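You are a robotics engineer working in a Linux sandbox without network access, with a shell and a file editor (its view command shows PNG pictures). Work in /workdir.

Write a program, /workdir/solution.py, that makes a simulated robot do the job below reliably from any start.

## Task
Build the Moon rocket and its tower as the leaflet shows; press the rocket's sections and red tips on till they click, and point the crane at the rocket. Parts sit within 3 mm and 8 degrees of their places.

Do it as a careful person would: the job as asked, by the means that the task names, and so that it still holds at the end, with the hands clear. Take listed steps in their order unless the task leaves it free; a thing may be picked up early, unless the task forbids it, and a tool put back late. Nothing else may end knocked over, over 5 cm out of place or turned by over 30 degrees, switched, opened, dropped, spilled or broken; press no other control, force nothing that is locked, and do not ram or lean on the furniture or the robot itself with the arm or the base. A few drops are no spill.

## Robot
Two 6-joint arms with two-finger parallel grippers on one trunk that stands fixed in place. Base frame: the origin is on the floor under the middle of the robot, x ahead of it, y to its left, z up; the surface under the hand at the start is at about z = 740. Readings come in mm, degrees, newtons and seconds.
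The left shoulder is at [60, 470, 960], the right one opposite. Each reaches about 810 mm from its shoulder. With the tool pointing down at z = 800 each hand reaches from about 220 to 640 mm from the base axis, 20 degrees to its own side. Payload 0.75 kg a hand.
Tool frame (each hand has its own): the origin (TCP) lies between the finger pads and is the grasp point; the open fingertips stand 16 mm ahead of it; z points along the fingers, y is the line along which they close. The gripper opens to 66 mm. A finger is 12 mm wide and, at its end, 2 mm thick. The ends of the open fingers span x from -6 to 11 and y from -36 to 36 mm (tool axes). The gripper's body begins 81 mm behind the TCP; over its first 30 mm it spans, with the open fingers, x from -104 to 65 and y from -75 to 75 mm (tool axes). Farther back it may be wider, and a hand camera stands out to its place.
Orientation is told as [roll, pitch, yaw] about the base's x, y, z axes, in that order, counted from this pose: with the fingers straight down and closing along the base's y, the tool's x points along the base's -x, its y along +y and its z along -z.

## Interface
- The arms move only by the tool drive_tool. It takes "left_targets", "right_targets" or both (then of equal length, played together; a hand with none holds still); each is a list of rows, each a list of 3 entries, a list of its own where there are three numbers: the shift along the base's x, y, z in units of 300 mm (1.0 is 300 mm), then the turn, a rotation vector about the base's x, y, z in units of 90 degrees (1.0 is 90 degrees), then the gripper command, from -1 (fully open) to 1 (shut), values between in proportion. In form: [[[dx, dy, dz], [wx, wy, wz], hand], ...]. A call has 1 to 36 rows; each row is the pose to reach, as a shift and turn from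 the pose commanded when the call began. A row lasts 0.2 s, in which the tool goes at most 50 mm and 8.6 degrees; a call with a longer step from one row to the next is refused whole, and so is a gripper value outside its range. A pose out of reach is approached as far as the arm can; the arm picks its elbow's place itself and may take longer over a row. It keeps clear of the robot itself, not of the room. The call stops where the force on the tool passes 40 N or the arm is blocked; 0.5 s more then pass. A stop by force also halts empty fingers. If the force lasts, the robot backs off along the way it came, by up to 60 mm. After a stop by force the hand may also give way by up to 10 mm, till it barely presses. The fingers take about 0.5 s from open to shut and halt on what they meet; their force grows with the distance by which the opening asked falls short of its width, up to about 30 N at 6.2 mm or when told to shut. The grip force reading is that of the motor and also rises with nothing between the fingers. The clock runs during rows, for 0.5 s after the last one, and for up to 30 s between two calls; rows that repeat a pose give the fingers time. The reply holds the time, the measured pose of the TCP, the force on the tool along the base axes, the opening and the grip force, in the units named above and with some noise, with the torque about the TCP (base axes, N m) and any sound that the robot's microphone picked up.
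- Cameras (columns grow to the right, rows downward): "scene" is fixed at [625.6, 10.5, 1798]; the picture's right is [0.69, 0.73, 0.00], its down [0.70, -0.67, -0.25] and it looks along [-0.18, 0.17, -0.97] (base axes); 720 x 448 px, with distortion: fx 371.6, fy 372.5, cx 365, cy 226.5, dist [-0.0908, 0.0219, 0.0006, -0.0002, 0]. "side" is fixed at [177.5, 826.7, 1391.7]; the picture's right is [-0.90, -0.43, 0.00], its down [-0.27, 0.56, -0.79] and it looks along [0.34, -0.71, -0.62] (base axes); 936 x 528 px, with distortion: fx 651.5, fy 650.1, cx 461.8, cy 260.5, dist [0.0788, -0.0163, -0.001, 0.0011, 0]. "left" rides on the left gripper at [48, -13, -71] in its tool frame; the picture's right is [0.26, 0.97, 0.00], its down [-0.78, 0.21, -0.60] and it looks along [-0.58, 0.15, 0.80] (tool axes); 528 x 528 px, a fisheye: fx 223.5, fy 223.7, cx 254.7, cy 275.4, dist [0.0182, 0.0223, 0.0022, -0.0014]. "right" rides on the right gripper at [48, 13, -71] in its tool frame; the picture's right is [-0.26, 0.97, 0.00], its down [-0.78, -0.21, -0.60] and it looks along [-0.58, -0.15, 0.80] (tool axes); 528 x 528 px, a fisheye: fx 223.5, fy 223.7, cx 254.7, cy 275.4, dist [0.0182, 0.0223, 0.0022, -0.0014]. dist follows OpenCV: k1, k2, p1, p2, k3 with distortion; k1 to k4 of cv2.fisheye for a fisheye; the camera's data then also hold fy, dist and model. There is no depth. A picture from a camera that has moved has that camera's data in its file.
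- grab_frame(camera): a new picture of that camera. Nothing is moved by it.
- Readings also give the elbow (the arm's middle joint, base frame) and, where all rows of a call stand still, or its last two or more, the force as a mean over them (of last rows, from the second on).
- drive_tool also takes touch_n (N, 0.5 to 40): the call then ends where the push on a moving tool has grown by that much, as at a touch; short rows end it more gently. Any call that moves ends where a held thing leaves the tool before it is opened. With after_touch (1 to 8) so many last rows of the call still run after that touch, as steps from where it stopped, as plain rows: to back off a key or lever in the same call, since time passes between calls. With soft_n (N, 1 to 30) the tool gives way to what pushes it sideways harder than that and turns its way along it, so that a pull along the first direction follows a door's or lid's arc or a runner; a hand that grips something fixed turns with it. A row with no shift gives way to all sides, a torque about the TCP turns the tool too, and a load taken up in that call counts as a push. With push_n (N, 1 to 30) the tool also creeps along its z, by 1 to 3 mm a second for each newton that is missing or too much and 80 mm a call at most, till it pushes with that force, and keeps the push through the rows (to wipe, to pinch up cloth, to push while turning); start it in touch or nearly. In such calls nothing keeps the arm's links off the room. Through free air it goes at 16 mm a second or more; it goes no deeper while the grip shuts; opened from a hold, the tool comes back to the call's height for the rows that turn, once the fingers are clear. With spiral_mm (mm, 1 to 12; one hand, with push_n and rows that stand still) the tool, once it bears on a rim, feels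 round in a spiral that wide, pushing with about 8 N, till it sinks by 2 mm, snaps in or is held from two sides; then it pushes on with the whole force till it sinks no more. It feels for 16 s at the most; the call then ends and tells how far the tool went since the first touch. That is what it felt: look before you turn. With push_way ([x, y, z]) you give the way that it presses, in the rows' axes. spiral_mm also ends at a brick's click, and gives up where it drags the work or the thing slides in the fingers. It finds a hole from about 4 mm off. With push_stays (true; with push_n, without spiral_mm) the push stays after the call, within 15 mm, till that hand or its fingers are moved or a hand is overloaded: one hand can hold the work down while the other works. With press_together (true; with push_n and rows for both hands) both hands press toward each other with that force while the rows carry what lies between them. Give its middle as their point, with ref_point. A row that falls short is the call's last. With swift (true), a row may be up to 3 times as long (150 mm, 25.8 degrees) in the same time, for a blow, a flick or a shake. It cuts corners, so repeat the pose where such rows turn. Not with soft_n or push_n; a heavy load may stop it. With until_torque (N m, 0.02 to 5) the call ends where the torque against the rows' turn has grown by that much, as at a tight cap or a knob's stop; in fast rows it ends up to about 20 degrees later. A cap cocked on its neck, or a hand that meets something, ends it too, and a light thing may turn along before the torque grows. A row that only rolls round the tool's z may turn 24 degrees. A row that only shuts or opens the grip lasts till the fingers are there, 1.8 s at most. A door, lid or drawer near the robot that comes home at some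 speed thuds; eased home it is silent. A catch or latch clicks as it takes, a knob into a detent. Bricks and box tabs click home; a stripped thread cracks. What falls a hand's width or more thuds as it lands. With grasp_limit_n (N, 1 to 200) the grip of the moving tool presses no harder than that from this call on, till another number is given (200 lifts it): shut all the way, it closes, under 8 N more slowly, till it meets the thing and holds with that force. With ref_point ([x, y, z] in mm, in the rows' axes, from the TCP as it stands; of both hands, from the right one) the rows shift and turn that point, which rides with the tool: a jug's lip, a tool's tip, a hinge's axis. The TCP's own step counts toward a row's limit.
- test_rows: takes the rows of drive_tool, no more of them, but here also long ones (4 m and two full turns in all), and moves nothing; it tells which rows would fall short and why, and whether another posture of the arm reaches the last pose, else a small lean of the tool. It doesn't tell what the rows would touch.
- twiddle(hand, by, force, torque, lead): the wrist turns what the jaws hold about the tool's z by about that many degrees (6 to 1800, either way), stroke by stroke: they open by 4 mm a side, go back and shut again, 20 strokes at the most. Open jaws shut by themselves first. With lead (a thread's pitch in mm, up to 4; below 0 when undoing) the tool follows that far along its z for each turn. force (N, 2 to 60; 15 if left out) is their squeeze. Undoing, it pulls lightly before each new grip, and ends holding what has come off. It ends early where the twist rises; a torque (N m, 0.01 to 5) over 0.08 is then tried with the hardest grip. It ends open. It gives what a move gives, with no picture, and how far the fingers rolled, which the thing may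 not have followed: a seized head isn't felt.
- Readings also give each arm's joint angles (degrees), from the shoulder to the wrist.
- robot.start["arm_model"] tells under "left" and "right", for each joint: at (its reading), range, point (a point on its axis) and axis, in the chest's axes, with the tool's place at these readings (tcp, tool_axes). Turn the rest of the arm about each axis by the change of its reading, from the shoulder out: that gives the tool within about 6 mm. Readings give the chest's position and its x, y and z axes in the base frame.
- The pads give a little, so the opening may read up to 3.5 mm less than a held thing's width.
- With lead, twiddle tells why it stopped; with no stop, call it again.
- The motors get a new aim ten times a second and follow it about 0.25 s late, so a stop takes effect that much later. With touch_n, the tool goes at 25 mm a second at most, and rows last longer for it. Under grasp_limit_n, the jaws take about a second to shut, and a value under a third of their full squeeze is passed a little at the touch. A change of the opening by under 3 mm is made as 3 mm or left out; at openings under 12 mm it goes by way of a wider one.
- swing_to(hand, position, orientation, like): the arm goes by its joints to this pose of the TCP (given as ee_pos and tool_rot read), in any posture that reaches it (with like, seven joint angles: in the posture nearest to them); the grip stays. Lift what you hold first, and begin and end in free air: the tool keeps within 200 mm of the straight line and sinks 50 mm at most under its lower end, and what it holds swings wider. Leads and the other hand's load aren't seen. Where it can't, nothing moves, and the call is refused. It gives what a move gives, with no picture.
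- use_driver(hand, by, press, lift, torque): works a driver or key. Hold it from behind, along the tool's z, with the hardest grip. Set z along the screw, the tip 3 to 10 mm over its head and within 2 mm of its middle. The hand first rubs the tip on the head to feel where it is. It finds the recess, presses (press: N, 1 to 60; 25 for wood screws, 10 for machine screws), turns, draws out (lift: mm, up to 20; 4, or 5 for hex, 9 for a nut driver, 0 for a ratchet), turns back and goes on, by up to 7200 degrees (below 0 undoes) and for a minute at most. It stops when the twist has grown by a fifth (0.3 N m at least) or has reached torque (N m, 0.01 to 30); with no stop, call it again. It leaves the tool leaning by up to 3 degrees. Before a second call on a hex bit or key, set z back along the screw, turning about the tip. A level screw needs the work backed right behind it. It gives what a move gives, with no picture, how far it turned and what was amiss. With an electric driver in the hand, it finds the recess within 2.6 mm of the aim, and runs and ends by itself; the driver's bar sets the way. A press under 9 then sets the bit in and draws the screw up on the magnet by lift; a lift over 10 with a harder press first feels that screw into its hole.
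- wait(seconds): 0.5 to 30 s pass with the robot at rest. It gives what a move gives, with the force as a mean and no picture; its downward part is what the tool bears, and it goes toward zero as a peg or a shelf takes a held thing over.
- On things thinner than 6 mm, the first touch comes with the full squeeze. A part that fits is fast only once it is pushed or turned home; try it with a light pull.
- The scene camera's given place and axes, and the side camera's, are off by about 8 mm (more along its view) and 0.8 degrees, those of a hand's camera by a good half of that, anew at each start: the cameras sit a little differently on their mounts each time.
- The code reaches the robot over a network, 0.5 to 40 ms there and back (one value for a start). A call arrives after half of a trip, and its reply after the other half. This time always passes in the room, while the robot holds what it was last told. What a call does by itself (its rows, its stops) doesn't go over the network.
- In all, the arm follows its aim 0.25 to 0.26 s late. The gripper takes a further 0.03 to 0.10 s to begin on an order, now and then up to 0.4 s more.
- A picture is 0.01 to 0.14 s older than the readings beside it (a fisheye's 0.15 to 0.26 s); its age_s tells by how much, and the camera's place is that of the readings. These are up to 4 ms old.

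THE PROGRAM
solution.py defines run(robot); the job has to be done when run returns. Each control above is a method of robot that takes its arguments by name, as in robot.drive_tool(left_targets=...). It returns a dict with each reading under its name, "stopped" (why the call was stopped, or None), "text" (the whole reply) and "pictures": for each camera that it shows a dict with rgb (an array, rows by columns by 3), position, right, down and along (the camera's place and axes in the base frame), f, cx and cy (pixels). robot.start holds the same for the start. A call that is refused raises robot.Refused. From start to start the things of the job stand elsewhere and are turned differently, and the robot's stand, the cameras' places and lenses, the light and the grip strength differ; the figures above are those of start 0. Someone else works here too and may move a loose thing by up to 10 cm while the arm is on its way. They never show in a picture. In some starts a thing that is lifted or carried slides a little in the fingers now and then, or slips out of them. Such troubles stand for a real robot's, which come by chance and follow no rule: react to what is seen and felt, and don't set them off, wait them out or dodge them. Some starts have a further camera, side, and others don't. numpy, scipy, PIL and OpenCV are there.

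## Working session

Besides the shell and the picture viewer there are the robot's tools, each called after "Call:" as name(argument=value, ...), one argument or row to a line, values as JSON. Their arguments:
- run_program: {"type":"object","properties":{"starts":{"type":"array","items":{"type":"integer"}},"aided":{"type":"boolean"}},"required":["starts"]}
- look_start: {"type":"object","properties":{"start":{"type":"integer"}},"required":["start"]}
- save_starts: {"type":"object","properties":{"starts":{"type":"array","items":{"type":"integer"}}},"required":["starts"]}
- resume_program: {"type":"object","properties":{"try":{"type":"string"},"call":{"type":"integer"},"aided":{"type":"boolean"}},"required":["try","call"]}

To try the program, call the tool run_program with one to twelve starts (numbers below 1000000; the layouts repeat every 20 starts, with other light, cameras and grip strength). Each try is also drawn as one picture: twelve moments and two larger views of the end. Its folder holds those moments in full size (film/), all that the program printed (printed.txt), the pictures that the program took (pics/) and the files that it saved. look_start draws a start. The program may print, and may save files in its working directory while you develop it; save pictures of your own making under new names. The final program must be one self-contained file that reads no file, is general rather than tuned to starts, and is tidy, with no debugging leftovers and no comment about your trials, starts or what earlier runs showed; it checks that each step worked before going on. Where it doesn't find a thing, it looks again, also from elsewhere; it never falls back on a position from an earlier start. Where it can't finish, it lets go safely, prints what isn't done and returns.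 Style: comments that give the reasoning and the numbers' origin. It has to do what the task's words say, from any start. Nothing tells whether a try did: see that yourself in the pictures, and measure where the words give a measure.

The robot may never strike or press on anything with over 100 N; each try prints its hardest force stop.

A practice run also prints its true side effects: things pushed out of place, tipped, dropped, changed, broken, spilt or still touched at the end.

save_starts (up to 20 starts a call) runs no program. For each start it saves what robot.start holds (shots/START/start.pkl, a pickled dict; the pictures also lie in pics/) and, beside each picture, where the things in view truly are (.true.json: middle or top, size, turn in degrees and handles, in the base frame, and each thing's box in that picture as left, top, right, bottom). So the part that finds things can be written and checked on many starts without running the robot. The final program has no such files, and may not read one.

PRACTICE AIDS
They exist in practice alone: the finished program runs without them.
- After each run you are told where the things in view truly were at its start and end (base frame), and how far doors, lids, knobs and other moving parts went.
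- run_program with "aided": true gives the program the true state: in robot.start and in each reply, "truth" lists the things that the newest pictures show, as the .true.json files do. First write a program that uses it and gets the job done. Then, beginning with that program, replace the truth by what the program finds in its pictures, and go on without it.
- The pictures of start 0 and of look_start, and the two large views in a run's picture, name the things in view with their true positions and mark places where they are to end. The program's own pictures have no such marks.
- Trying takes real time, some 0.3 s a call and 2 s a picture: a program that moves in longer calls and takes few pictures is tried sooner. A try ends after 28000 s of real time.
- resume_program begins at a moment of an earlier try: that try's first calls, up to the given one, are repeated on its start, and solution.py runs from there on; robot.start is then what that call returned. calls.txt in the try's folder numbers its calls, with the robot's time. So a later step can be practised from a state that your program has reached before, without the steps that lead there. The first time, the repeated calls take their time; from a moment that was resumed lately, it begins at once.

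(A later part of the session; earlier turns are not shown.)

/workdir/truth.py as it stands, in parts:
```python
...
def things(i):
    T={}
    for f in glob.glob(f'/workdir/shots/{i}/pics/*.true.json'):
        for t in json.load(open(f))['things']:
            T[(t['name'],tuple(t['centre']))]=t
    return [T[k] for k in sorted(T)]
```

```bash
cd /workdir; cat src/d_vision.py src/e_arm.py
```

```text
# ------------------------------------------------------------------ pictures

class Picture:
    """A picture with its lens. T is the camera's pose (right, down, along), as read at first."""

    def __init__(self, data):
        self.data = data
        self.rgb = np.asarray(data["rgb"], np.float32)
        u, _, v = np.linalg.svd(np.c_[data["right"], data["down"], data["along"]])
        self.read = pose(data["position"], u @ v)
        self.T = self.read
        self.focal = float(data["f"])
        self.fisheye = data.get("model") == "fisheye"

    def project(self, points, T=None):
        T = self.T if T is None else T
        x, y, z = np.moveaxis((points - T[:3, 3]) @ T[:3, :3], -1, 0)
        k = self.data.get("dist", np.zeros(5))
        if self.fisheye:
            r = np.hypot(x, y) + 1e-9
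            angle = np.minimum(np.arctan2(r, z), 1.5)
            a2 = angle * angle
            scale = angle * (1 + a2 * (k[0] + a2 * (k[1] + a2 * (k[2] + a2 * k[3])))) / r
            x, y = x * scale, y * scale
        else:
            x, y = x / np.maximum(z, 1), y / np.maximum(z, 1)
            r2 = np.minimum(x * x + y * y, 2)
            scale = 1 + r2 * (k[0] + r2 * (k[1] + r2 * k[4]))
            x, y = (x * scale + 2 * k[2] * x * y + k[3] * (r2 + 2 * x * x),
                    y * scale + 2 * k[3] * x * y + k[2] * (r2 + 2 * y * y))
        return np.stack([self.focal * x + self.data["cx"], self.data.get("fy", self.focal) * y + self.data["cy"]], -1)

    def shows(self, pixels, margin=6):
        rows, columns = self.rgb.shape[:2]
        inside = np.all((pixels > margin) & (pixels < (columns - margin, rows - margin)), axis=-1)
        if self.fisheye:  # the lens's image circle is as wide as the picture
            inside &= norm(pixels - (self.data["cx"], self.data["cy"])) < columns / 2 - margin
        return inside

    def sample(self, pixels, image=None):
        """Colours at pixels given as an array of rows x columns x 2."""
        image = self.rgb if image is None else image
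        return cv2.remap(image, pixels.astype(np.float32), None, cv2.INTER_LINEAR, borderMode=cv2.BORDER_REPLICATE)


class Edges:
    """The edges of some bodies that a picture should show, one sample every few pixels."""

    FIELDS = "owner group kind local tangent contrast slack weight".split()

    def __init__(self, picture, bodies, wanted, spacing=3.0):
        self.picture, self.bodies = picture, bodies
        eye = picture.T[:3, 3]
        runs = []
        for body in wanted:
            local_eye = apply(inverse(body.T), eye)
            lines = [(*edge, STEP) for solid in body.shape.solids for edge in solid.edges(local_eye)]
            runs += [(bodies.index(body), *line) for line in lines + body.shape.lines]
        sizes = [len(run[1]) for run in runs]
        self.owner, self.kind = (np.repeat([run[k] for run in runs], sizes) for k in (0, 3))
        self.local, self.tangent = (np.vstack([run[k] for run in runs]) for k in (1, 2))
        self.group = np.repeat(np.arange(len(runs)), sizes)
        self.contrast, self.slack, self.weight = np.zeros((sum(sizes), 3)), np.ones(sum(sizes)), np.ones(sum(sizes))
        self.place()
        strides = np.r_[0, np.minimum(norm(np.diff(self.pixels, axis=0)), spacing)]
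        self.keep(picture.shows(self.pixels) & (np.diff(np.cumsum(strides) // spacing, prepend=-1) > 0))
        self.judge()

    def keep(self, mask):
        for field in self.FIELDS:
            setattr(self, field, getattr(self, field)[mask])
        self.place()

    def place(self):
        """Projects the samples. 'across' is how far (px) an edge moves for each mm that it is shifted."""
        poses = np.array([body.T for body in self.bodies])[self.owner]
        self.points = np.einsum("nij,nj->ni", poses[:, :3, :3], self.local) + poses[:, :3, 3]
        tangent = np.einsum("nij,nj->ni", poses[:, :3, :3], self.tangent)
        self.sight = self.points - self.picture.T[:3, 3]
        self.side = unit(np.cross(self.sight, tangent))
        self.pixels, ahead, beside = self.picture.project(self.points + 0.1 * np.stack([0 * tangent, tangent, self.side]))
        self.along = unit(ahead - self.pixels)
        self.normal = self.along[:, ::-1] * (-1, 1)
        rate = 10 * ((beside - self.pixels) * self.normal).sum(1)
        self.normal *= np.sign(rate)[:, None]
        self.across = self.side * abs(rate)[:, None]

    def judge(self):
        """Casts rays 0.3 and 2.2 px to both sides: drops hidden samples, and distrusts crowded ones."""
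        offsets = np.array([-2.2, -0.3, 0.3, 2.2])[:, None, None] / self.picture.focal
        rays = unit(unit(self.sight) + offsets * self.side).reshape(-1, 3)
        found = cast(self.bodies, self.picture.T[:3, 3], rays)
        far_a, a, b, far_b = zip(*(np.split(field, 4) for field in found))
        distance = norm(self.sight)
        own = [(hit[1] == self.owner) & (abs(hit[0] - distance) < 2 + 0.03 * distance) for hit in (a, b)]
        free = np.minimum(a[0], b[0]) > 0.97 * distance - 2
        # Light comes from above, so tops are brighter than walls.
        shade = [PAINT_LOG[hit[3]] + np.log(0.65 + 0.35 * np.maximum(hit[2][:, 2:], 0)) for hit in (a, b)]
        self.contrast = shade[1] - shade[0]
        self.slack = np.maximum(PAINT_SLACK[a[3]], PAINT_SLACK[b[3]])
        rounded = np.array([body.shape.rounded for body in self.bodies] + [False])

        def alike(p, q):
            smooth = ((p[2] * q[2]).sum(1) > 0.85) & (abs(p[0] - q[0]) < 0.08 * p[0])
            return (p[1] == q[1]) & (p[3] == q[3]) & (smooth | rounded[p[1]])

        self.weight = np.where(alike(a, far_a) & alike(b, far_b), 1.0, 0.15)
        self.keep((own[0] | own[1]) & free & (alike(a, b) == (self.kind != STEP)))

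    def search(self, reach):
        """Finds what could be each edge within reach (px): offsets and likelihoods, samples x candidates."""
        offsets = np.arange(-2 * int(reach) - 10, 2 * int(reach) + 11) / 2
        line = self.pixels[:, None] + offsets[:, None] * self.normal[:, None]
        colour = np.mean([self.picture.sample(line + k * self.along[:, None]) for k in (-1, 0, 1)], axis=0)
        level = gaussian_filter1d(colour.mean(2), 4, axis=1) + 25
        response = norm(gaussian_filter1d(colour, 1.4, axis=1, order=1)) / level / 0.035
        for kind, channel, width, faint in ((DARK_LINE, (0.33, 0.33, 0.33), 2.2, 0.0012),
                                            (YELLOW_LINE, (-0.5, -0.5, 1), 3.6, 0.0015)):
            rows = self.kind == kind
            ridge = gaussian_filter1d(colour[rows] @ channel, width, axis=1, order=2, truncate=6)
            response[rows] = np.maximum(ridge, 0) / level[rows] / faint
        before, here, after = response[:, 7:-9], response[:, 8:-8], response[:, 9:-7]
        peak = (here > before) & (here >= after)
        likely = np.where(peak, here ** 2 / (here ** 2 + 1), 0)
        # The change of colour across a true edge is about what the two paints give.
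        logs = np.log(colour + 6)
        miss = logs[:, 12:-4] - logs[:, 4:-12] - self.contrast[:, None]
        bright, expected = miss.mean(2), self.contrast.mean(1)
        hue = norm(self.contrast - expected[:, None])
        cost = (bright / (0.3 * self.slack + 0.45 * abs(expected))[:, None]) ** 2 \
            + (norm(miss - bright[..., None]) / (0.12 * self.slack + 0.45 * hue)[:, None]) ** 2
        likely *= np.where(self.kind[:, None] == STEP, 0.08 + 0.92 * np.exp(-cost / 2), 1)
        where = offsets[8:-8] + 0.25 * (after - before) / np.maximum(2 * here - before - after, 1e-9) * peak
        best = np.argsort(-likely, axis=1)[:, :2 + int(reach) // 3]
        return np.take_along_axis(where, best, 1), np.take_along_axis(likely, best, 1)


def agreement(found, moved, blur):
    """Shares of the candidates, and each sample's support, once the model's edges have moved so far (px)."""
    where, likely = found
    share = likely * np.exp(-0.5 * ((where - moved[..., None]) / blur) ** 2)
    return share, share.sum(-1)


def settle(found, rates, weight, prior, start, blurs):
    """Least squares with soft matches, from coarse to fine. Returns the steps, their information, a score."""
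    x = start
    for blur in blurs:
        share, support = agreement(found, rates @ x, blur)
        aim = (share * found[0]).sum(1) / (support + 1e-9)
        w = weight * support / (support + 0.15) * min(1, 1.2 / blur)
        information = rates.T @ (rates * w[:, None]) + np.eye(len(x))
        x = np.linalg.solve(information, rates.T @ (w * aim) - prior)
    support = agreement(found, rates @ x, blurs[-1])[1]
    return x, information, (weight * np.log1p(support / 0.15)).sum() * 0.5 - 0.5 * ((x + prior) ** 2).sum()


class Fit:
    """Moves the camera and bodies until the model's edges lie on the picture's.

    free maps the picture or a body to the spread of its pose. carried are the bodies that ride
    with the camera. fixed are further bodies whose edges count."""

    def __init__(self, picture, bodies, free, fixed=(), carried=(), reach=(6, 3), guesses=0):
        self.picture, self.free, self.carried = picture, free, carried
        self.wanted = [body for body in bodies if body in free or body in fixed]
        ends = np.cumsum([0] + [sigma.shape[1] for sigma in free.values()])
        self.columns = {thing: slice(a, b) for thing, a, b in zip(free, ends, ends[1:])}
        self.x, self.information = np.zeros(ends[-1]), np.eye(ends[-1])
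        self.support = np.zeros(0)
        for number, pixels in enumerate(reach):
            self.edges = edges = Edges(picture, bodies, self.wanted, spacing=3.0 if pixels < 8 else 5.0)
            if len(edges.owner) == 0:
                self.support = np.zeros(0)
                break
            found, rates = edges.search(pixels), self.rates()
            # Each sample scatters by 0.3 px; all along one edge may share a bias of 0.15 px.
            weight = edges.weight / (0.3 ** 2 + 0.15 ** 2 * np.bincount(edges.group, edges.weight)[edges.group])
            starts, widest = [0 * self.x], pixels / 2
            if guesses and number == 0:
                widest = max(1.5, pixels / 6)
                trials = np.random.default_rng(0).normal(size=(guesses, len(self.x)))
                trials *= np.linspace(0, 1.3, guesses)[:, None]
                some = slice(None, None, 1 + len(weight) // 250)
                support = agreement((found[0][some], found[1][some]), trials @ rates[some].T, widest)[1]
                starts += list(trials[np.argsort(-np.log1p(support / 0.15) @ weight[some])[:6]])
            blurs = np.r_[np.geomspace(widest, 0.7, 6 + int(pixels) // 2), 0.7, 0.7]
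            step, self.information, self.score = max(
                (settle(found, rates, weight, self.x, start, blurs) for start in starts), key=lambda result: result[2])
            self.support = agreement(found, rates @ step, 0.7)[1]
            self.move(step)

    def rates(self):
        edges = self.edges
        rates = np.zeros((len(edges.owner), len(self.x)))
        for thing, sigma in self.free.items():
            motion = np.c_[edges.across, np.cross(edges.points - thing.T[:3, 3], edges.across)] @ sigma
            if thing is self.picture:
                motion *= -1.0 * ~np.isin(edges.owner, [edges.bodies.index(body) for body in self.carried])[:, None]
            else:
                motion *= (edges.owner == edges.bodies.index(thing))[:, None]
            rates[:, self.columns[thing]] = motion
        return rates

    def move(self, step):
        self.x = self.x + step
        before = self.picture.T
        for thing, sigma in self.free.items():
            thing.T = nudge(thing.T, sigma @ step[self.columns[thing]])
        for body in self.carried:
            body.T = self.picture.T @ inverse(before) @ body.T

    def covariance(self, thing):
        sigma, columns = self.free[thing], self.columns[thing]
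        return sigma @ np.linalg.inv(self.information)[columns, columns] @ sigma.T

    def seen(self, body):
        """The share of a body's expected edges that the picture bears out, and their number."""
        own = self.edges.owner == self.edges.bodies.index(body)
        count = self.edges.weight[own].sum()
        return (self.edges.weight[own] @ (self.support[own] > 0.15) / count if count else 0.0), count


# ------------------------------------------------------------------ the arm's chain

TOOL_DOWN = pose(axes=np.diag([-1.0, 1.0, -1.0]))


def tool_pose(place, angles):
    """A pose from the position and the roll, pitch and yaw of the readings."""
    return pose(place, Rotation.from_euler("xyz", angles, degrees=True).as_matrix()) @ TOOL_DOWN


class Chain:
    """One arm's kinematics, with its lengths and ranges from robot.start["arm_model"].

    The six angles (radians) are the heading of the arm, the pitch of the upper arm from upright,
    the elbow, the forearm's roll, the wrist's pitch and the tool's roll, the same way round for both arms."""

    def __init__(self, model, chest):
        joints = [0, 1, 3, 4, 5, 6]  # the third entry of the model is a joint that these arms lack
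        points, at = np.array(model["point"]) + chest, np.radians(model["at"])
        self.shoulder = points[1]
        self.upper, self.fore = norm(points[3] - points[1]), norm(points[5] - points[3])
        self.hand = norm(np.array(model["tcp"]) + chest - points[5])
        # The upper arm is cranked: shoulder and elbow aren't in line with its joint's zero.
        self.crank = np.arccos((points[3, 2] - points[1, 2]) / self.upper)
        heading = at[0] * model["axis"][0][2]
        self.crank *= np.sign((points[3] - points[1])[:2] @ (np.cos(heading), np.sin(heading)))
        self.crank -= at[1]
        self.limits = np.radians(model["range"])[joints]

    def frames(self, q):
        """Each joint's point and axis, and the tool's pose."""
        def about(axis, angle):
            return rotation(np.eye(3)[axis] * angle)

        waist = about(2, q[0])
        elbow = self.shoulder + waist @ about(1, q[1] + self.crank) @ (0, 0, self.upper)
        fore = waist @ about(1, q[1] + q[2] - np.pi / 2)
        wrist = elbow + fore[:, 0] * self.fore
        rolled = fore @ about(0, q[3])
        hand = rolled @ about(1, q[4]) @ about(0, q[5])
        tool = pose(wrist + hand[:, 0] * self.hand, np.c_[-hand[:, 2], hand[:, 1], hand[:, 0]])
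        points = np.array([self.shoulder, self.shoulder, elbow, wrist, wrist, wrist])
        axes = np.array([(0, 0, 1), waist[:, 1], waist[:, 1], fore[:, 0], rolled[:, 1], hand[:, 0]])
        return points, axes, tool

    def jacobian(self, q):
        points, axes, tool = self.frames(q)
        return np.c_[np.cross(axes, tool[:3, 3] - points), axes].T

    def stretch(self, T):
        """The wrist's distance from the shoulder, as a share of the longest."""
        return norm(T[:3, 3] - self.hand * T[:3, 2] - self.shoulder) / (self.upper + self.fore)

    def angles(self, T):
        """The angles for a tool pose, elbow up and wrist bent down; too far a wrist gives a straight arm."""
        wrist = T[:3, 3] - self.hand * T[:3, 2] - self.shoulder
        far = min(norm(wrist), self.upper + self.fore - 0.01)
        rise = np.arctan2(wrist[2], norm(wrist[:2]))
        upper = rise + np.arccos(np.clip((self.upper ** 2 + far ** 2 - self.fore ** 2) / (2 * self.upper * far), -1, 1))
        fore = rise - np.arccos(np.clip((self.fore ** 2 + far ** 2 - self.upper ** 2) / (2 * self.fore * far), -1, 1))
        heading, lift = np.arctan2(wrist[1], wrist[0]), np.pi / 2 - upper - self.crank
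        hand = (rotation((0, 0, heading)) @ rotation((0, -fore, 0))).T @ np.c_[T[:3, 2], T[:3, 1], -T[:3, 0]]
        return np.array([heading, lift, np.pi / 2 - fore - lift, np.arctan2(hand[1, 0], -hand[2, 0]),
                         np.arccos(np.clip(hand[0, 0], -1, 1)), np.arctan2(hand[0, 1], hand[0, 2])])
```

```bash
cd /workdir; cat exlib.py lib.py off.py cam.py mont.py truth.py ba.py
```

```text
import numpy as np, pickle, time, cv2
from scipy.spatial.transform import Rotation as Ro
R0=np.diag([-1.,1,-1])
def rpy2R(r): return Ro.from_euler('xyz',r,degrees=True).as_matrix()@R0
def Rz(a): return Ro.from_euler('z',a,degrees=True).as_matrix()
def Ry(a): return Ro.from_euler('y',a,degrees=True).as_matrix()
def Rx(a): return Ro.from_euler('x',a,degrees=True).as_matrix()
class X:
    def __init__(s,robot):
        s.r=robot; s.last=robot.start; s.log=[]
        s.cmd={h:[np.array(s.last[h+'_ee_pos'],float),rpy2R(s.last[h+'_tool_rot']),-1.] for h in('left','right')}
    def pose(s,h): return np.array(s.last[h+'_ee_pos'],float),rpy2R(s.last[h+'_tool_rot'])
    def go(s,h,p=None,R=None,g=None,step=25,turn=6,hold=1,say=True,**kw):
        p0,Rc,g0=s.cmd[h]
        p=p0 if p is None else np.array(p,float); R=Rc if R is None else R; g=g0 if g is None else g
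        d=p-p0; w=Ro.from_matrix(R@Rc.T).as_rotvec(degrees=True)
        n=int(max(1,np.ceil(np.linalg.norm(d)/step),np.ceil(np.linalg.norm(w)/turn)))
        assert n+hold<=36,n
        rows=[[list(d*min(1,i/n)/300),list(w*min(1,i/n)/90),g] for i in range(1,n+1+hold)]
        t=time.time()
        s.last=s.r.drive_tool(**{h+'_targets':rows},**kw)
        s.cmd[h]=[p,R,g]
        if say: s.say(h,'%.1fs'%(time.time()-t))
        return s.last
    def say(s,h,x=''):
        L=s.last
        print(h,'t',L['time'],'cmd',s.cmd[h][0].round(1),Ro.from_matrix(s.cmd[h][1]@R0.T).as_euler('xyz',degrees=True).round(1),'at',L[h+'_ee_pos'],L[h+'_tool_rot'],'F',L[h+'_wrist_force'],'w',L[h+'_gripper_width'],L[h+'_grasp_force'],L['stopped'],list(L.get('pictures',{})),x)
    def pic(s,c,tag=''):
        t=time.time()
        r=s.r.grab_frame(camera=c)
        s.log.append((tag,c,dict(r),{k:v for k,v in s.last.items() if k!='pictures'},{h:list(v) for h,v in s.cmd.items()}))
        return r
    def save(s): pickle.dump(s.log,open('log.pkl','wb'))
SH={'left':np.array([60.,470,960]),'right':np.array([60.,-470,960])}
def toolR(heading,tilt,roll=0): return Rz(heading)@Ry(-tilt)@R0@Rz(roll)
def radial(h,p): return np.degrees(np.arctan2(p[1]-SH[h][1],p[0]-SH[h][0]))
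def reach(h,p,R): return np.linalg.norm(np.array(p)-199.7*R[:,2]-SH[h])
def find(robot,name): return [t for t in robot.start['truth'] if name in t['name']]
import glob,pickle,sys,time
for _f in sorted(glob.glob('/workdir/src/*.py')): exec(compile(open(_f).read(),_f,'exec'))
np.set_printoptions(precision=2,suppress=True,linewidth=200)
from mont import mont,zoom
def overlay(pic,edges,support=None,s=2,box=None,gamma=.8):
    x0,y0,x1,y1=box or (0,0,pic.rgb.shape[1],pic.rgb.shape[0])
    x0,y0=max(0,int(x0)),max(0,int(y0)); x1,y1=int(x1),int(y1)
    im=zoom(pic.rgb[...,::-1].astype(np.uint8),(x0,y0,x1,y1),s,gamma,0)
    edges.place()
    for i,(u,v) in enumerate(edges.pixels):
        col=(255,255,0) if support is None else ((0,255,0) if support[i]>.15 else (255,0,255))
        if edges.weight[i]<1: col=tuple(c*.6 for c in col)
        cv2.circle(im,(int((u-x0+.5)*s*16-8),int((v-y0+.5)*s*16-8)),int(14 if s<3 else 18),col,-1,cv2.LINE_AA,4)
    return im
from ba import *
import cam, exlib
FS={s:finger_shapes(s) for s in(-1,1)}
PADS=pad_shape()
def readtool(l): h=l['hand']; return pose(l['read'][h+'_ee_pos'],exlib.rpy2R(l['read'][h+'_tool_rot']))
def fingers(tool,w): return [Body('f',FS[s][k],tool@shift(0,s*w/2,0)) for k in(0,1) for s in(-1,1)]
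def mount(l):
    p=Picture(l['pic']); tool=readtool(l); fg=fingers(tool,l['read'][l['hand']+'_gripper_width'])
    Fit(p,fg,{p:spread(4,4,4,.35,.35,.35)},fg[:2],(),(30,10,4),guesses=3000)
    return inverse(tool)@p.T, inverse(tool)@p.read
def truths(L):
    T={}
    for l in L:
        for t in l['truth']: T[t['name'],tuple(t['centre'])]=t
    return list(T.values())
import numpy as np, cv2, pickle
from scipy.spatial.transform import Rotation as Ro
def fish_proj(p,Pc):
    x,y,z=Pc[...,0],Pc[...,1],Pc[...,2]
    k=p['dist']
    if p['model']=='fisheye':
        r=np.hypot(x,y)+1e-12; t=np.arctan2(r,z); t2=t*t
        s=t*(1+t2*(k[0]+t2*(k[1]+t2*(k[2]+t2*k[3]))))/r
        return np.stack([p['f']*x*s+p['cx'],p['fy']*y*s+p['cy']],-1)
    a,b=x/z,y/z; r2=a*a+b*b; s=1+r2*(k[0]+r2*(k[1]+r2*k[4]))
    return np.stack([p['f']*(a*s+2*k[2]*a*b+k[3]*(r2+2*a*a))+p['cx'],p['fy']*(b*s+k[2]*(r2+2*b*b)+2*k[3]*a*b)+p['cy']],-1)
def campose(p):
    R=np.stack([p['right'],p['down'],p['along']],1); u,_,v=np.linalg.svd(R)
    return np.array(p['position'],float),u@v
def proj(p,P,pose=None):
    c,R=pose or campose(p)
    return fish_proj(p,(np.asarray(P,float)-c)@R)
def rectify(p,z,x0,x1,y0,y1,s=2,pose=None,yaw=0,o=(0,0)):
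    X,Y=np.meshgrid(np.arange(x0,x1,1/s),np.arange(y1,y0,-1/s))
    c,n=np.cos(np.radians(yaw)),np.sin(np.radians(yaw))
    uv=proj(p,np.stack([o[0]+c*X-n*Y,o[1]+n*X+c*Y,X*0+z],-1),pose).astype(np.float32)
    return cv2.remap(p['rgb'][...,::-1],uv[...,0],uv[...,1],cv2.INTER_CUBIC)
def load(run):
    L=pickle.load(open(f'/workdir/runs/{run}/log.pkl','rb'))
    return [dict(tag=t,hand=c,pic=r['pictures'][c],read=rd,cmd=cmd,truth=r.get('truth')) for t,c,r,rd,cmd in L]
import sys,cv2,numpy as np
def mont(files,out,cols=3,scale=1,crop=None):
    ims=[cv2.imread(f) if isinstance(f,str) else f for f in files]
    if crop: ims=[im[crop[1]:crop[3],crop[0]:crop[2]] for im in ims]
    if scale!=1: ims=[cv2.resize(im,None,fx=scale,fy=scale,interpolation=cv2.INTER_CUBIC if scale>1 else cv2.INTER_AREA) for im in ims]
    H=max(im.shape[0] for im in ims); W=max(im.shape[1] for im in ims)
    ims=[cv2.copyMakeBorder(im,0,H-im.shape[0],0,W-im.shape[1],0) for im in ims]
    while len(ims)%cols: ims.append(ims[0]*0)
    cv2.imwrite(out,np.vstack([np.hstack(ims[i:i+cols]) for i in range(0,len(ims),cols)]))
def zoom(im,box,s,gamma=1,grid=20):
    x0,y0,x1,y1=box
    im=(255*(im/255.)**gamma).astype(np.uint8)
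    z=cv2.resize(np.ascontiguousarray(im[y0:y1,x0:x1]),None,fx=s,fy=s,interpolation=cv2.INTER_CUBIC)
    if grid:
        for x in range(-(-x0//grid)*grid,x1,grid):
            u=int((x-x0+.5)*s); cv2.line(z,(u,0),(u,8),(0,255,255)); cv2.putText(z,str(x),(u-10,20),0,.35,(0,255,255))
            for y in range(-(-y0//grid)*grid,y1,grid): cv2.circle(z,(u,int((y-y0+.5)*s)),1,(255,255,0))
        for y in range(-(-y0//grid)*grid,y1,grid):
            v=int((y-y0+.5)*s); cv2.putText(z,str(y),(0,v+3),0,.35,(0,255,255))
    return z
import json,glob
def things(i):
    T={}
    for f in glob.glob(f'/workdir/shots/{i}/pics/*.true.json'):
        for t in json.load(open(f))['things']:
            T[(t['name'],tuple(t['centre']))]=t
    return [T[k] for k in sorted(T)]
"""offline: bundle adjustment of shape dimensions"""
from lib import *
import lib
class RawEdges(Edges):
    FIELDS=Edges.FIELDS+['raw']
    def place(s):
        if not hasattr(s,'raw'): s.raw=np.arange(len(s.owner))
        Edges.place(s)
def rawpts(shapes,wanted,eye):
    out=[]
    for b,sh in zip(wanted,shapes):
        le=apply(inverse(b.T),eye)
        out.append(apply(b.T,np.vstack([e[0] for so in sh.solids for e in so.edges(le)]+[l[0] for l in sh.lines])))
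    return np.vstack(out)
def adjust(views,D,keys,make,shared,reach=3,iters=3,camsig=None,dsig=2.,blur=.8,quiet=False):
    """views: (picture,bodies,wanted,carried); make(body,D)->shape; shared: {body or key: spread}; body.key groups bodies that move together"""
    camsig=spread(5,5,5,1,1,1) if camsig is None else camsig
    allb={b for v in views for b in v[1]}
    for it in range(iters):
        cache={}
        def shp(b,k=None):
            if (b.name,k) not in cache: cache[b.name,k]=make(b,D if k is None else {**D,k:D[k]+1e-4})
            return cache[b.name,k]
        for b in allb:
            if make(b,D) is not None: b.shape=shp(b)
        col={}; n=len(keys)
        for b,s in shared.items(): col[b]=slice(n,n+s.shape[1]); n+=s.shape[1]
        data=[]
        for p,bodies,wanted,carried in views:
            e=RawEdges(p,bodies,wanted)
            if len(e.owner)<10: continue
            J=np.zeros((len(e.owner),n)); eye=p.T[:3,3]
            base=rawpts([b.shape for b in wanted],wanted,eye)
            for j,k in enumerate(keys):
                q=rawpts([shp(b,k) or b.shape for b in wanted],wanted,eye)
                if q.shape==base.shape:
                    d=(q-base)[e.raw]/1e-4; d[norm(d)>20]=0; J[:,j]=(d*e.across).sum(1)*dsig
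            for b in wanted:
                a=getattr(b,'anchor',b)
                if a in shared: J[:,col[a]]+=(np.c_[e.across,np.cross(e.points-a.T[:3,3],e.across)]@shared[a])*(e.owner==bodies.index(b))[:,None]
            cs=getattr(p,'sig',camsig)
            Jc=-(np.c_[e.across,np.cross(e.sight,e.across)]@cs)*~np.isin(e.owner,[bodies.index(b) for b in carried])[:,None]
            w=e.weight/(.09+.0225*np.bincount(e.group,e.weight)[e.group])
            data.append([p,e,e.search(reach),J,Jc,w,np.zeros(Jc.shape[1]),cs,carried])
        x=np.zeros(n); g0=np.zeros(n)
        for a,s in shared.items():
            if hasattr(a,'T0'): g0[col[a]]=-np.linalg.pinv(s)@gap(a.T0,a.T)
        for bl in np.r_[np.geomspace(max(blur,reach/2),blur,6),blur,blur]:
            H=np.eye(n); g=g0.copy(); keep=[]; res=[]
            for d in data:
                p,e,f,J,Jc,w0,xc=d[:7]
                m=J@x+Jc@xc; sh,su=agreement(f,m,bl); aim=(sh*f[0]).sum(1)/(su+1e-9); w=w0*su/(su+.15)
                A=np.linalg.inv(Jc.T@(Jc*w[:,None])+np.eye(Jc.shape[1])); B=J.T@(Jc*w[:,None]); c=Jc.T@(w*aim)
                H+=J.T@(J*w[:,None])-B@A@B.T; g+=J.T@(w*aim)-B@A@c; keep.append((A,B,c)); res.append((aim-m)[su>.15]); p.support=su; p.edges=e
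            x=np.linalg.solve(H,g)
            for d,(A,B,c) in zip(data,keep): d[6]=A@(c-B.T@x)
        for d in data:
            p=d[0]; T0=p.T; p.T=nudge(p.T,d[7]@d[6])
            for b in d[8]: b.T=p.T@inverse(T0)@b.T
        for a,s in shared.items():
            T0=a.T; a.T=nudge(a.T,s@x[col[a]])
            for b in allb:
                if getattr(b,'anchor',None) is a: b.T=a.T@inverse(T0)@b.T
        for j,k in enumerate(keys): D[k]+=x[j]*dsig
        sd=np.sqrt(np.diag(np.linalg.inv(H)))*dsig
    if not quiet: print('rms %.2f'%np.concatenate(res).std(),' '.join('%s=%.2f(%.2f)'%(k,D[k],sd[j]) for j,k in enumerate(keys)))
```

```bash
cd /workdir; cat solution.py t5.py t6.py; cat runs/004_start2/printed.txt | head -30 | cut -c1-260; cat start0/pics/000_right.json; python -c "
import truth,json
for t in truth.things(0): print(t)
"
```

```text
import numpy as np, pickle, time, cv2
from scipy.spatial.transform import Rotation as Ro
R0=np.diag([-1.,1,-1])
def rpy2R(r): return Ro.from_euler('xyz',r,degrees=True).as_matrix()@R0
def Rz(a): return Ro.from_euler('z',a,degrees=True).as_matrix()
def Ry(a): return Ro.from_euler('y',a,degrees=True).as_matrix()
def Rx(a): return Ro.from_euler('x',a,degrees=True).as_matrix()
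class X:
    def __init__(s,robot):
        s.r=robot; s.last=robot.start; s.log=[]
        s.cmd={h:[np.array(s.last[h+'_ee_pos'],float),rpy2R(s.last[h+'_tool_rot']),-1.] for h in('left','right')}
    def pose(s,h): return np.array(s.last[h+'_ee_pos'],float),rpy2R(s.last[h+'_tool_rot'])
    def go(s,h,p=None,R=None,g=None,step=25,turn=6,hold=1,say=True,**kw):
        p0,Rc,g0=s.cmd[h]
        p=p0 if p is None else np.array(p,float); R=Rc if R is None else R; g=g0 if g is None else g
        d=p-p0; w=Ro.from_matrix(R@Rc.T).as_rotvec(degrees=True)
        n=int(max(1,np.ceil(np.linalg.norm(d)/step),np.ceil(np.linalg.norm(w)/turn)))
        assert n+hold<=36,n
        rows=[[list(d*min(1,i/n)/300),list(w*min(1,i/n)/90),g] for i in range(1,n+1+hold)]
        t=time.time()
        s.last=s.r.drive_tool(**{h+'_targets':rows},**kw)
        s.cmd[h]=[p,R,g]
        if say: s.say(h,'%.1fs'%(time.time()-t))
        return s.last
    def say(s,h,x=''):
        L=s.last
        print(h,'t',L['time'],'cmd',s.cmd[h][0].round(1),Ro.from_matrix(s.cmd[h][1]@R0.T).as_euler('xyz',degrees=True).round(1),'at',L[h+'_ee_pos'],L[h+'_tool_rot'],'F',L[h+'_wrist_force'],'w',L[h+'_gripper_width'],L[h+'_grasp_force'],L['stopped'],list(L.get('pictures',{})),x)
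    def pic(s,c,tag=''):
        t=time.time()
        r=s.r.grab_frame(camera=c)
        s.log.append((tag,c,dict(r),{k:v for k,v in s.last.items() if k!='pictures'},{h:list(v) for h,v in s.cmd.items()}))
        return r
    def save(s): pickle.dump(s.log,open('log.pkl','wb'))
SH={'left':np.array([60.,470,960]),'right':np.array([60.,-470,960])}
def toolR(heading,tilt,roll=0): return Rz(heading)@Ry(-tilt)@R0@Rz(roll)
def radial(h,p): return np.degrees(np.arctan2(p[1]-SH[h][1],p[0]-SH[h][0]))
def reach(h,p,R): return np.linalg.norm(np.array(p)-199.7*R[:,2]-SH[h])
def find(robot,name): return [t for t in robot.start['truth'] if name in t['name']]
def run(robot):
    x=X(robot); rng=np.random.default_rng(1)
    pad=np.array(find(robot,'pad')[0]['centre'])
    trays={'left':np.mean([t['centre'] for t in find(robot,'fin')],0)+[80,0,0],'right':np.array(find(robot,'third')[0]['centre'])+[0,-70,0]}
    x.go('right',[300,-400,1000],R0,step=30)
    for h in('left','right'):
        sg=1 if h=='left' else -1
        x.go(h,[pad[0]-30,pad[1]+sg*130,980],R0,step=30)
        for g in (-1,-.6,-.2,.2,.6,1):
            x.go(h,g=g,hold=5); x.pic(h,'fingers')
        x.go(h,g=-1,hold=3)
        for tgt,zlo,n in ((pad,830,26),(trays[h],900,16)):
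            k=0
            x.go(h,[*x.cmd[h][0][:2],940],step=30)
            while k<n:
                p=np.array([tgt[0]+rng.uniform(-70,40),tgt[1]+rng.uniform(-70,70),zlo+rng.uniform(0,150)])
                R=toolR(radial(h,p)+rng.uniform(-60,60),rng.uniform(-10,50),rng.uniform(-30,30)*(rng.random()<.3))
                if reach(h,p,R)>590: continue
                if tgt is pad and p[2]<900 and R[2,2]>-.87: continue
                if k==0: x.go(h,[p[0],p[1],940],R,step=30,turn=7)
                x.go(h,p,R,step=30,turn=7,hold=2); x.pic(h,'cal'); k+=1
        x.go(h,[300,sg*400,1000],R0,step=30)
    x.save()
from off import *
R={}
allv=[];shared={}
for run in ['004_start2','004_start6','004_start13']:
  L=cam.load(run); TT=truths(L); g=lambda n:[t for t in TT if n in t['name']]
  tr=g('pad')[0]; pad=Body('pad',PADS,upright(*tr['centre'][:2],740,tr['yaw']))
  a=g('first')[0]; b=g('second')[0]
  trays=[Body('green',tray_shape('green'),upright(*a['centre'][:2],740,a['yaw']+90)@shift(-92,-65)),Body('blue',tray_shape('blue'),upright(*b['centre'][:2],740,b['yaw']+90)@shift(-92,-62))]
  blobs=[Body('o',Shape([box(-t['size'][0]/2,t['size'][0]/2,-t['size'][1]/2,t['size'][1]/2,0,t['size'][2],'unknown')]),upright(*t['centre'][:2],744,t['yaw'])) for t in TT if 'pad' not in t['name']]
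  M={'left':mount(L[0]),'right':mount(L[48])}
  rot={}
  for i,l in enumerate(L):
    if l['tag']!='cal': continue
    h=l['hand']; p=Picture(l['pic']); p.T=p.read@inverse(M[h][1])@M[h][0]
    fg=fingers(p.T@inverse(M[h][0]),66); B=[pad]+trays+blobs+fg
    f=Fit(p,B,{p:spread(8,8,8,3,3,3)},[pad]+trays,fg,(36,12,4),guesses=3000)
    ok=sum(f.seen(b)[0]*f.seen(b)[1] for b in [pad]+trays)/sum(f.seen(b)[1] for b in [pad]+trays)
    p.l=l; p.M=M[h]; p.run=run; p.i=i
    if ok>.4: allv.append((p,B,[pad]+trays,fg))
    else: print('bad',run,i,ok)
  for b in trays: shared[b]=spread(3,3,0,0,0,1)
mk=lambda b,D: tray_shape(b.name,D) if b.name in('green','blue') else None
adjust(allv,D,'trx try_ trz trb'.split(),mk,shared,reach=10,iters=3)
adjust(allv,D,'trx try_ trz trb'.split(),mk,shared,reach=3,iters=2)
for b in shared: print(b.name,b.T[:3,3],yaw_of(b.T))
pickle.dump([(p.run,p.i,p.l['hand'],p.l['read'],p.l['cmd'],p.read@inverse(p.M[1]),p.T@inverse(p.M[0]),(p.support>.15).mean(),len(p.support)) for p,*_ in allv],open('cal.pkl','wb'))
mont([overlay(v[0],v[0].edges,v[0].support,1) for v in [allv[k] for k in(0,30,35,75,120,160)]],'v/a.png',3)
from lib import *
C=pickle.load(open('cal.pkl','rb'))
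s=pickle.load(open('shots/2/start.pkl','rb'))
ch={h:Chain(s['arm_model'][h],np.array([0,0,960.])) for h in('left','right')}
print([(c.upper,c.fore,c.hand,np.degrees(c.crank)) for c in ch.values()])
for run in ['004_start2','004_start6','004_start13']:
  for h in('left','right'):
    c=ch[h]; rows=[r for r in C if r[0]==run and r[2]==h]
    Q=[];E=[];DQ=[];CM=[]
    for _,i,_,rd,cmd,Tr,Tt,sup,n in rows:
        q=c.angles(Tr); Q.append(q); E.append(gap(Tr,Tt)); DQ.append(np.degrees(c.angles(Tt)-q)); CM.append(np.degrees(c.angles(pose(cmd[h][0],cmd[h][1]))-q))
    Q,E,DQ,CM=map(np.array,(Q,E,DQ,CM))
    print(run,h,'chk',np.degrees(q),rd[h+'_joint angles'],norm(gap(c.frames(q)[2],Tr)))
    print('  err',E[:,:3].mean(0),E[:,:3].std(0),np.degrees(E[:,3:]).mean(0),np.degrees(E[:,3:]).std(0))
    print('  dq',np.median(DQ,0),DQ.std(0)); print('  cmd-read',np.median(CM,0),CM.std(0))
    if run=='004_start6' and h=='right':
        for a,b,d in list(zip(np.degrees(Q),DQ,CM))[:24]: print('    ',a.round(0),b,d)
right t 3.0 cmd [ 300. -400. 1000.] [0. 0. 0.] at [300.5, -397.5, 1006.3] [0.8, 0.0, -0.2] F [2.8, 1.2, 0.9] w 66.0 0.0 None [] 1.5s
left t 4.3 cmd [390. 177. 980.] [0. 0. 0.] at [386.5, 178.1, 980.8] [0.2, 0.3, 0.1] F [-3.4, 2.5, -0.8] w 66.0 0.0 None [] 0.7s
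left t 6.0 cmd [390. 177. 980.] [0. 0. 0.] at [386.8, 178.0, 980.9] [0.2, 0.3, 0.1] F [-2.7, 1.9, -0.7] w 66.0 0.1 None [] 0.8s
left t 7.9 cmd [390. 177. 980.] [0. 0. 0.] at [387.5, 177.2, 980.8] [0.0, 0.1, 0.1] F [-1.6, 2.1, 0.0] w 53.0 0.1 None [] 0.9s
left t 9.8 cmd [390. 177. 980.] [0. 0. 0.] at [387.4, 177.3, 980.8] [0.0, 0.1, 0.1] F [-2.5, 1.1, -1.0] w 40.0 0.1 None [] 1.8s
left t 11.8 cmd [390. 177. 980.] [0. 0. 0.] at [387.3, 177.6, 980.7] [0.1, 0.2, 0.1] F [-3.6, 2.1, -1.7] w 26.0 0.1 None [] 0.9s
left t 13.5 cmd [390. 177. 980.] [0. 0. 0.] at [388.2, 176.9, 980.7] [0.0, 0.0, 0.1] F [-0.4, -0.7, 0.0] w 13.0 0.0 None [] 0.8s
left t 15.4 cmd [390. 177. 980.] [0. 0. 0.] at [388.1, 177.0, 980.8] [0.0, 0.1, 0.1] F [-2.0, 1.1, -0.6] w 0.0 24.9 None [] 0.9s
left t 17.1 cmd [390. 177. 980.] [0. 0. 0.] at [387.9, 177.3, 980.8] [0.1, 0.2, 0.1] F [-2.5, 1.5, -0.2] w 66.0 0.0 None [] 0.8s
left t 18.2 cmd [390. 177. 940.] [0. 0. 0.] at [388.9, 176.7, 944.9] [-0.3, -0.2, 0.1] F [0.8, -1.2, 2.1] w 66.0 0.1 None [] 0.8s
left t 19.5 cmd [406.3 110.1 940. ] [ 0.  -8.7  7.7] at [404.5, 114.0, 939.5] [-0.1, -8.5, 7.6] F [-3.6, 4.3, -0.2] w 66.0 0.1 None [] 0.7s
left t 21.1 cmd [406.3 110.1 851.6] [ 0.  -8.7  7.7] at [406.7, 112.7, 855.7] [-0.3, -9.2, 7.7] F [0.5, 0.4, 1.4] w 66.0 0.0 None [] 0.8s
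left t 23.0 cmd [395.   53.9 834.1] [  0.  -22.3 -20.7] at [396.2, 57.2, 836.8] [-0.7, -22.5, -20.2] F [0.6, -0.3, 1.8] w 66.0 0.1 None [] 1.0s
left t 25.3 cmd [383.4  40.5 850.1] [  0.   -2.2 -64.7] at [377.8, 42.1, 848.6] [-1.1, -1.7, -64.6] F [-3.3, 3.9, 0.7] w 66.0 0.1 None [] 1.1s
left t 28.4 cmd [380.8  44.9 977.1] [  1.6 -33.5  -0.5] at [380.3, 47.6, 962.9] [3.4, -32.6, -1.9] F [-0.8, 0.3, -1.6] w 66.0 0.0 None [] 1.6s
left t 32.1 cmd [367.7 112.8 907.4] [  0.  -27.4 -95.4] at [363.0, 114.9, 907.1] [-2.2, -27.5, -95.1] F [-4.0, 2.5, 0.3] w 66.0 0.0 None [] 1.8s
left t 34.1 cmd [415.2  13.4 956. ] [  5.6 -19.9 -67.1] at [414.7, 17.0, 952.0] [4.4, -19.2, -67.1] F [-3.7, 5.6, -1.3] w 66.0 0.1 None [] 1.1s
left t 35.8 cmd [440.2  72.7 948.1] [-14.  -35.8 -60.2] at [439.6, 73.2, 936.7] [-15.9, -34.4, -59.5] F [5.8, -3.9, 0.0] w 66.0 0.0 None [] 0.9s
left t 38.0 cmd [444.1  97.6 961.5] [  0.   -6.4 -47.5] at [443.1, 100.6, 958.8] [-1.0, -6.0, -47.5] F [-4.8, 4.9, -0.7] w 66.0 0.2 None [] 1.2s
left t 40.1 cmd [429.2  94.  872.3] [  0.  -28.4 -79.7] at [425.3, 94.8, 867.1] [-2.0, -27.9, -79.7] F [1.7, -0.7, -0.3] w 66.0 0.1 None [] 1.1s
left t 42.1 cmd [366.6  44.5 964.2] [  0.  -25.4 -63.5] at [366.1, 47.5, 949.4] [-1.6, -23.3, -63.4] F [-0.4, 0.1, -2.9] w 66.0 0.0 None [] 1.0s
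left t 44.0 cmd [451.1  92.8 962.8] [  1.3  -4.5 -40.9] at [448.4, 93.3, 959.8] [0.4, -3.9, -41.5] F [-5.1, 5.5, -1.6] w 66.0 0.0 None [] 1.0s
left t 46.3 cmd [369.6  32.5 830.9] [ -0.  -15.3 -83.2] at [370.4, 35.4, 832.8] [-1.2, -15.4, -82.6] F [-0.6, -0.5, 1.2] w 66.0 0.0 None [] 1.2s
left t 48.4 cmd [391.8  78.5 928.1] [ -0. -42. -58.] at [388.9, 77.7, 920.0] [-1.7, -40.8, -57.9] F [2.8, -4.6, -0.6] w 66.0 0.0 None [] 1.3s
left t 51.9 cmd [387.6  53.1 859.4] [-1.2 -4.4 22.3] at [382.3, 55.0, 858.3] [-0.9, -5.0, 21.8] F [-4.3, 5.0, -0.4] w 66.0 0.0 None [] 1.8s
left t 56.3 cmd [378.4  83.8 934.7] [  0.  -12.6 -95.1] at [374.4, 85.9, 923.5] [-2.9, -11.4, -94.6] F [-0.5, 0.4, -1.6] w 66.0 0.1 None [] 2.2s
left t 59.4 cmd [400.2  59.1 956. ] [ -0.  -11.9 -23.2] at [400.5, 63.1, 954.0] [-0.3, -11.5, -23.2] F [-1.7, 4.2, -1.4] w 66.0 0.1 None [] 1.6s
left t 62.1 cmd [362.1   5.5 872.6] [  0.   -8.8 -79.3] at [361.3, 10.7, 870.6] [-1.4, -8.2, -78.5] F [-4.2, 5.9, 0.0] w 66.0 0.1 None [] 1.4s
left t 64.8 cmd [435.2  87.8 943.9] [  0.  -45.1 -33.9] at [432.7, 86.8, 934.6] [0.0, -44.0, -35.0] F [2.9, -3.5, -0.7] w 66.0 0.0 None [] 1.4s
left t 68.2 cmd [358.5  45.4 861.9] [   6.2  -19.4 -117.1] at [357.1, 49.5, 860.8] [3.7, -19.9, -116.4] F [-2.5, 4.8, 1.3] w 66.0 0.0 None [] 1.6s
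{"position": [301.1, -12.5, 1024.8], "right": [0.2456, 0.9691, -0.0233], "down": [0.7874, -0.1854, 0.5879], "along": [0.5655, -0.1627, -0.8085], "f": 223.5, "cx": 254.7, "cy": 275.4, "fy": 223.7, "dist": [0.0182, 0.0223, 0.0022, -0.0014], "model": "fisheye", "age_s": 0.225}{'name': 'black interstage ring', 'centre': [415.0, -95.0, 756.0], 'size': [49.0, 49.0, 25.0], 'yaw': -96.0, 'tilt': 0, 'foot_top_z': [744.0, 769.0], 'box': [53, 149, 89, 188]}
{'name': 'first stage', 'centre': [582.0, 445.0, 788.0], 'size': [49.0, 49.0, 89.0], 'yaw': -90.0, 'tilt': 0, 'foot_top_z': [744.0, 833.0], 'box': [314, 271, 343, 315]}
{'name': 'launch pad', 'centre': [536.0, 150.0, 758.0], 'size': [230.0, 150.0, 36.0], 'yaw': 18.0, 'tilt': 0, 'foot_top_z': [740.0, 776.0], 'box': [131, 174, 241, 292]}
{'name': 'red tail fin', 'centre': [382.0, 339.0, 761.0], 'size': [54.0, 8.0, 33.0], 'yaw': -90.0, 'tilt': 0, 'foot_top_z': [744.0, 777.0], 'box': [299, 177, 336, 195]}
{'name': 'red tail fin', 'centre': [382.0, 434.0, 761.0], 'size': [54.0, 8.0, 33.0], 'yaw': -90.0, 'tilt': 0, 'foot_top_z': [744.0, 777.0], 'box': [348, 192, 382, 210]}
{'name': 'red tail fin', 'centre': [424.0, 339.0, 761.0], 'size': [54.0, 8.0, 33.0], 'yaw': -90.0, 'tilt': 0, 'foot_top_z': [744.0, 777.0], 'box': [292, 199, 326, 217]}
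{'name': 'red tail fin', 'centre': [424.0, 434.0, 761.0], 'size': [54.0, 8.0, 33.0], 'yaw': -90.0, 'tilt': 0, 'foot_top_z': [744.0, 777.0], 'box': [340, 212, 372, 230]}
{'name': 'second stage', 'centre': [598.0, -114.0, 776.0], 'size': [49.0, 49.0, 65.0], 'yaw': -96.0, 'tilt': 0, 'foot_top_z': [744.0, 809.0]}
{'name': 'silver capsule', 'centre': [408.0, -168.0, 761.0], 'size': [25.0, 25.0, 34.0], 'yaw': -96.0, 'tilt': 0, 'foot_top_z': [744.0, 778.0], 'box': [29, 154, 52, 177]}
{'name': 'strap-on booster', 'centre': [585.0, 310.0, 797.0], 'size': [26.0, 26.0, 106.0], 'yaw': -90.0, 'tilt': 0, 'foot_top_z': [744.0, 850.0], 'box': [262, 267, 280, 312]}
{'name': 'strap-on booster', 'centre': [585.0, 370.0, 797.0], 'size': [26.0, 26.0, 106.0], 'yaw': -90.0, 'tilt': 0, 'foot_top_z': [744.0, 850.0], 'box': [288, 271, 311, 315]}
{'name': 'tail section', 'centre': [496.0, 452.0, 765.0], 'size': [60.0, 60.0, 43.0], 'yaw': 78.0, 'tilt': 0, 'foot_top_z': [744.0, 787.0], 'box': [331, 236, 363, 258]}
{'name': 'third stage', 'centre': [508.0, -96.0, 767.0], 'size': [34.0, 34.0, 47.0], 'yaw': -96.0, 'tilt': 0, 'foot_top_z': [744.0, 791.0], 'box': [63, 203, 88, 219]}
{'name': 'tower section', 'centre': [587.0, -251.0, 800.0], 'size': [27.0, 27.0, 112.0], 'yaw': -96.0, 'tilt': 0, 'foot_top_z': [744.0, 856.0]}
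{'name': 'tower section', 'centre': [593.0, -191.0, 800.0], 'size': [27.0, 27.0, 112.0], 'yaw': -96.0, 'tilt': 0, 'foot_top_z': [744.0, 856.0]}
{'name': 'yellow crane', 'centre': [500.0, -176.0, 759.0], 'size': [109.0, 26.0, 30.0], 'yaw': -147.0, 'tilt': 0, 'foot_top_z': [744.0, 774.0], 'box': [21, 178, 69, 227]}
```

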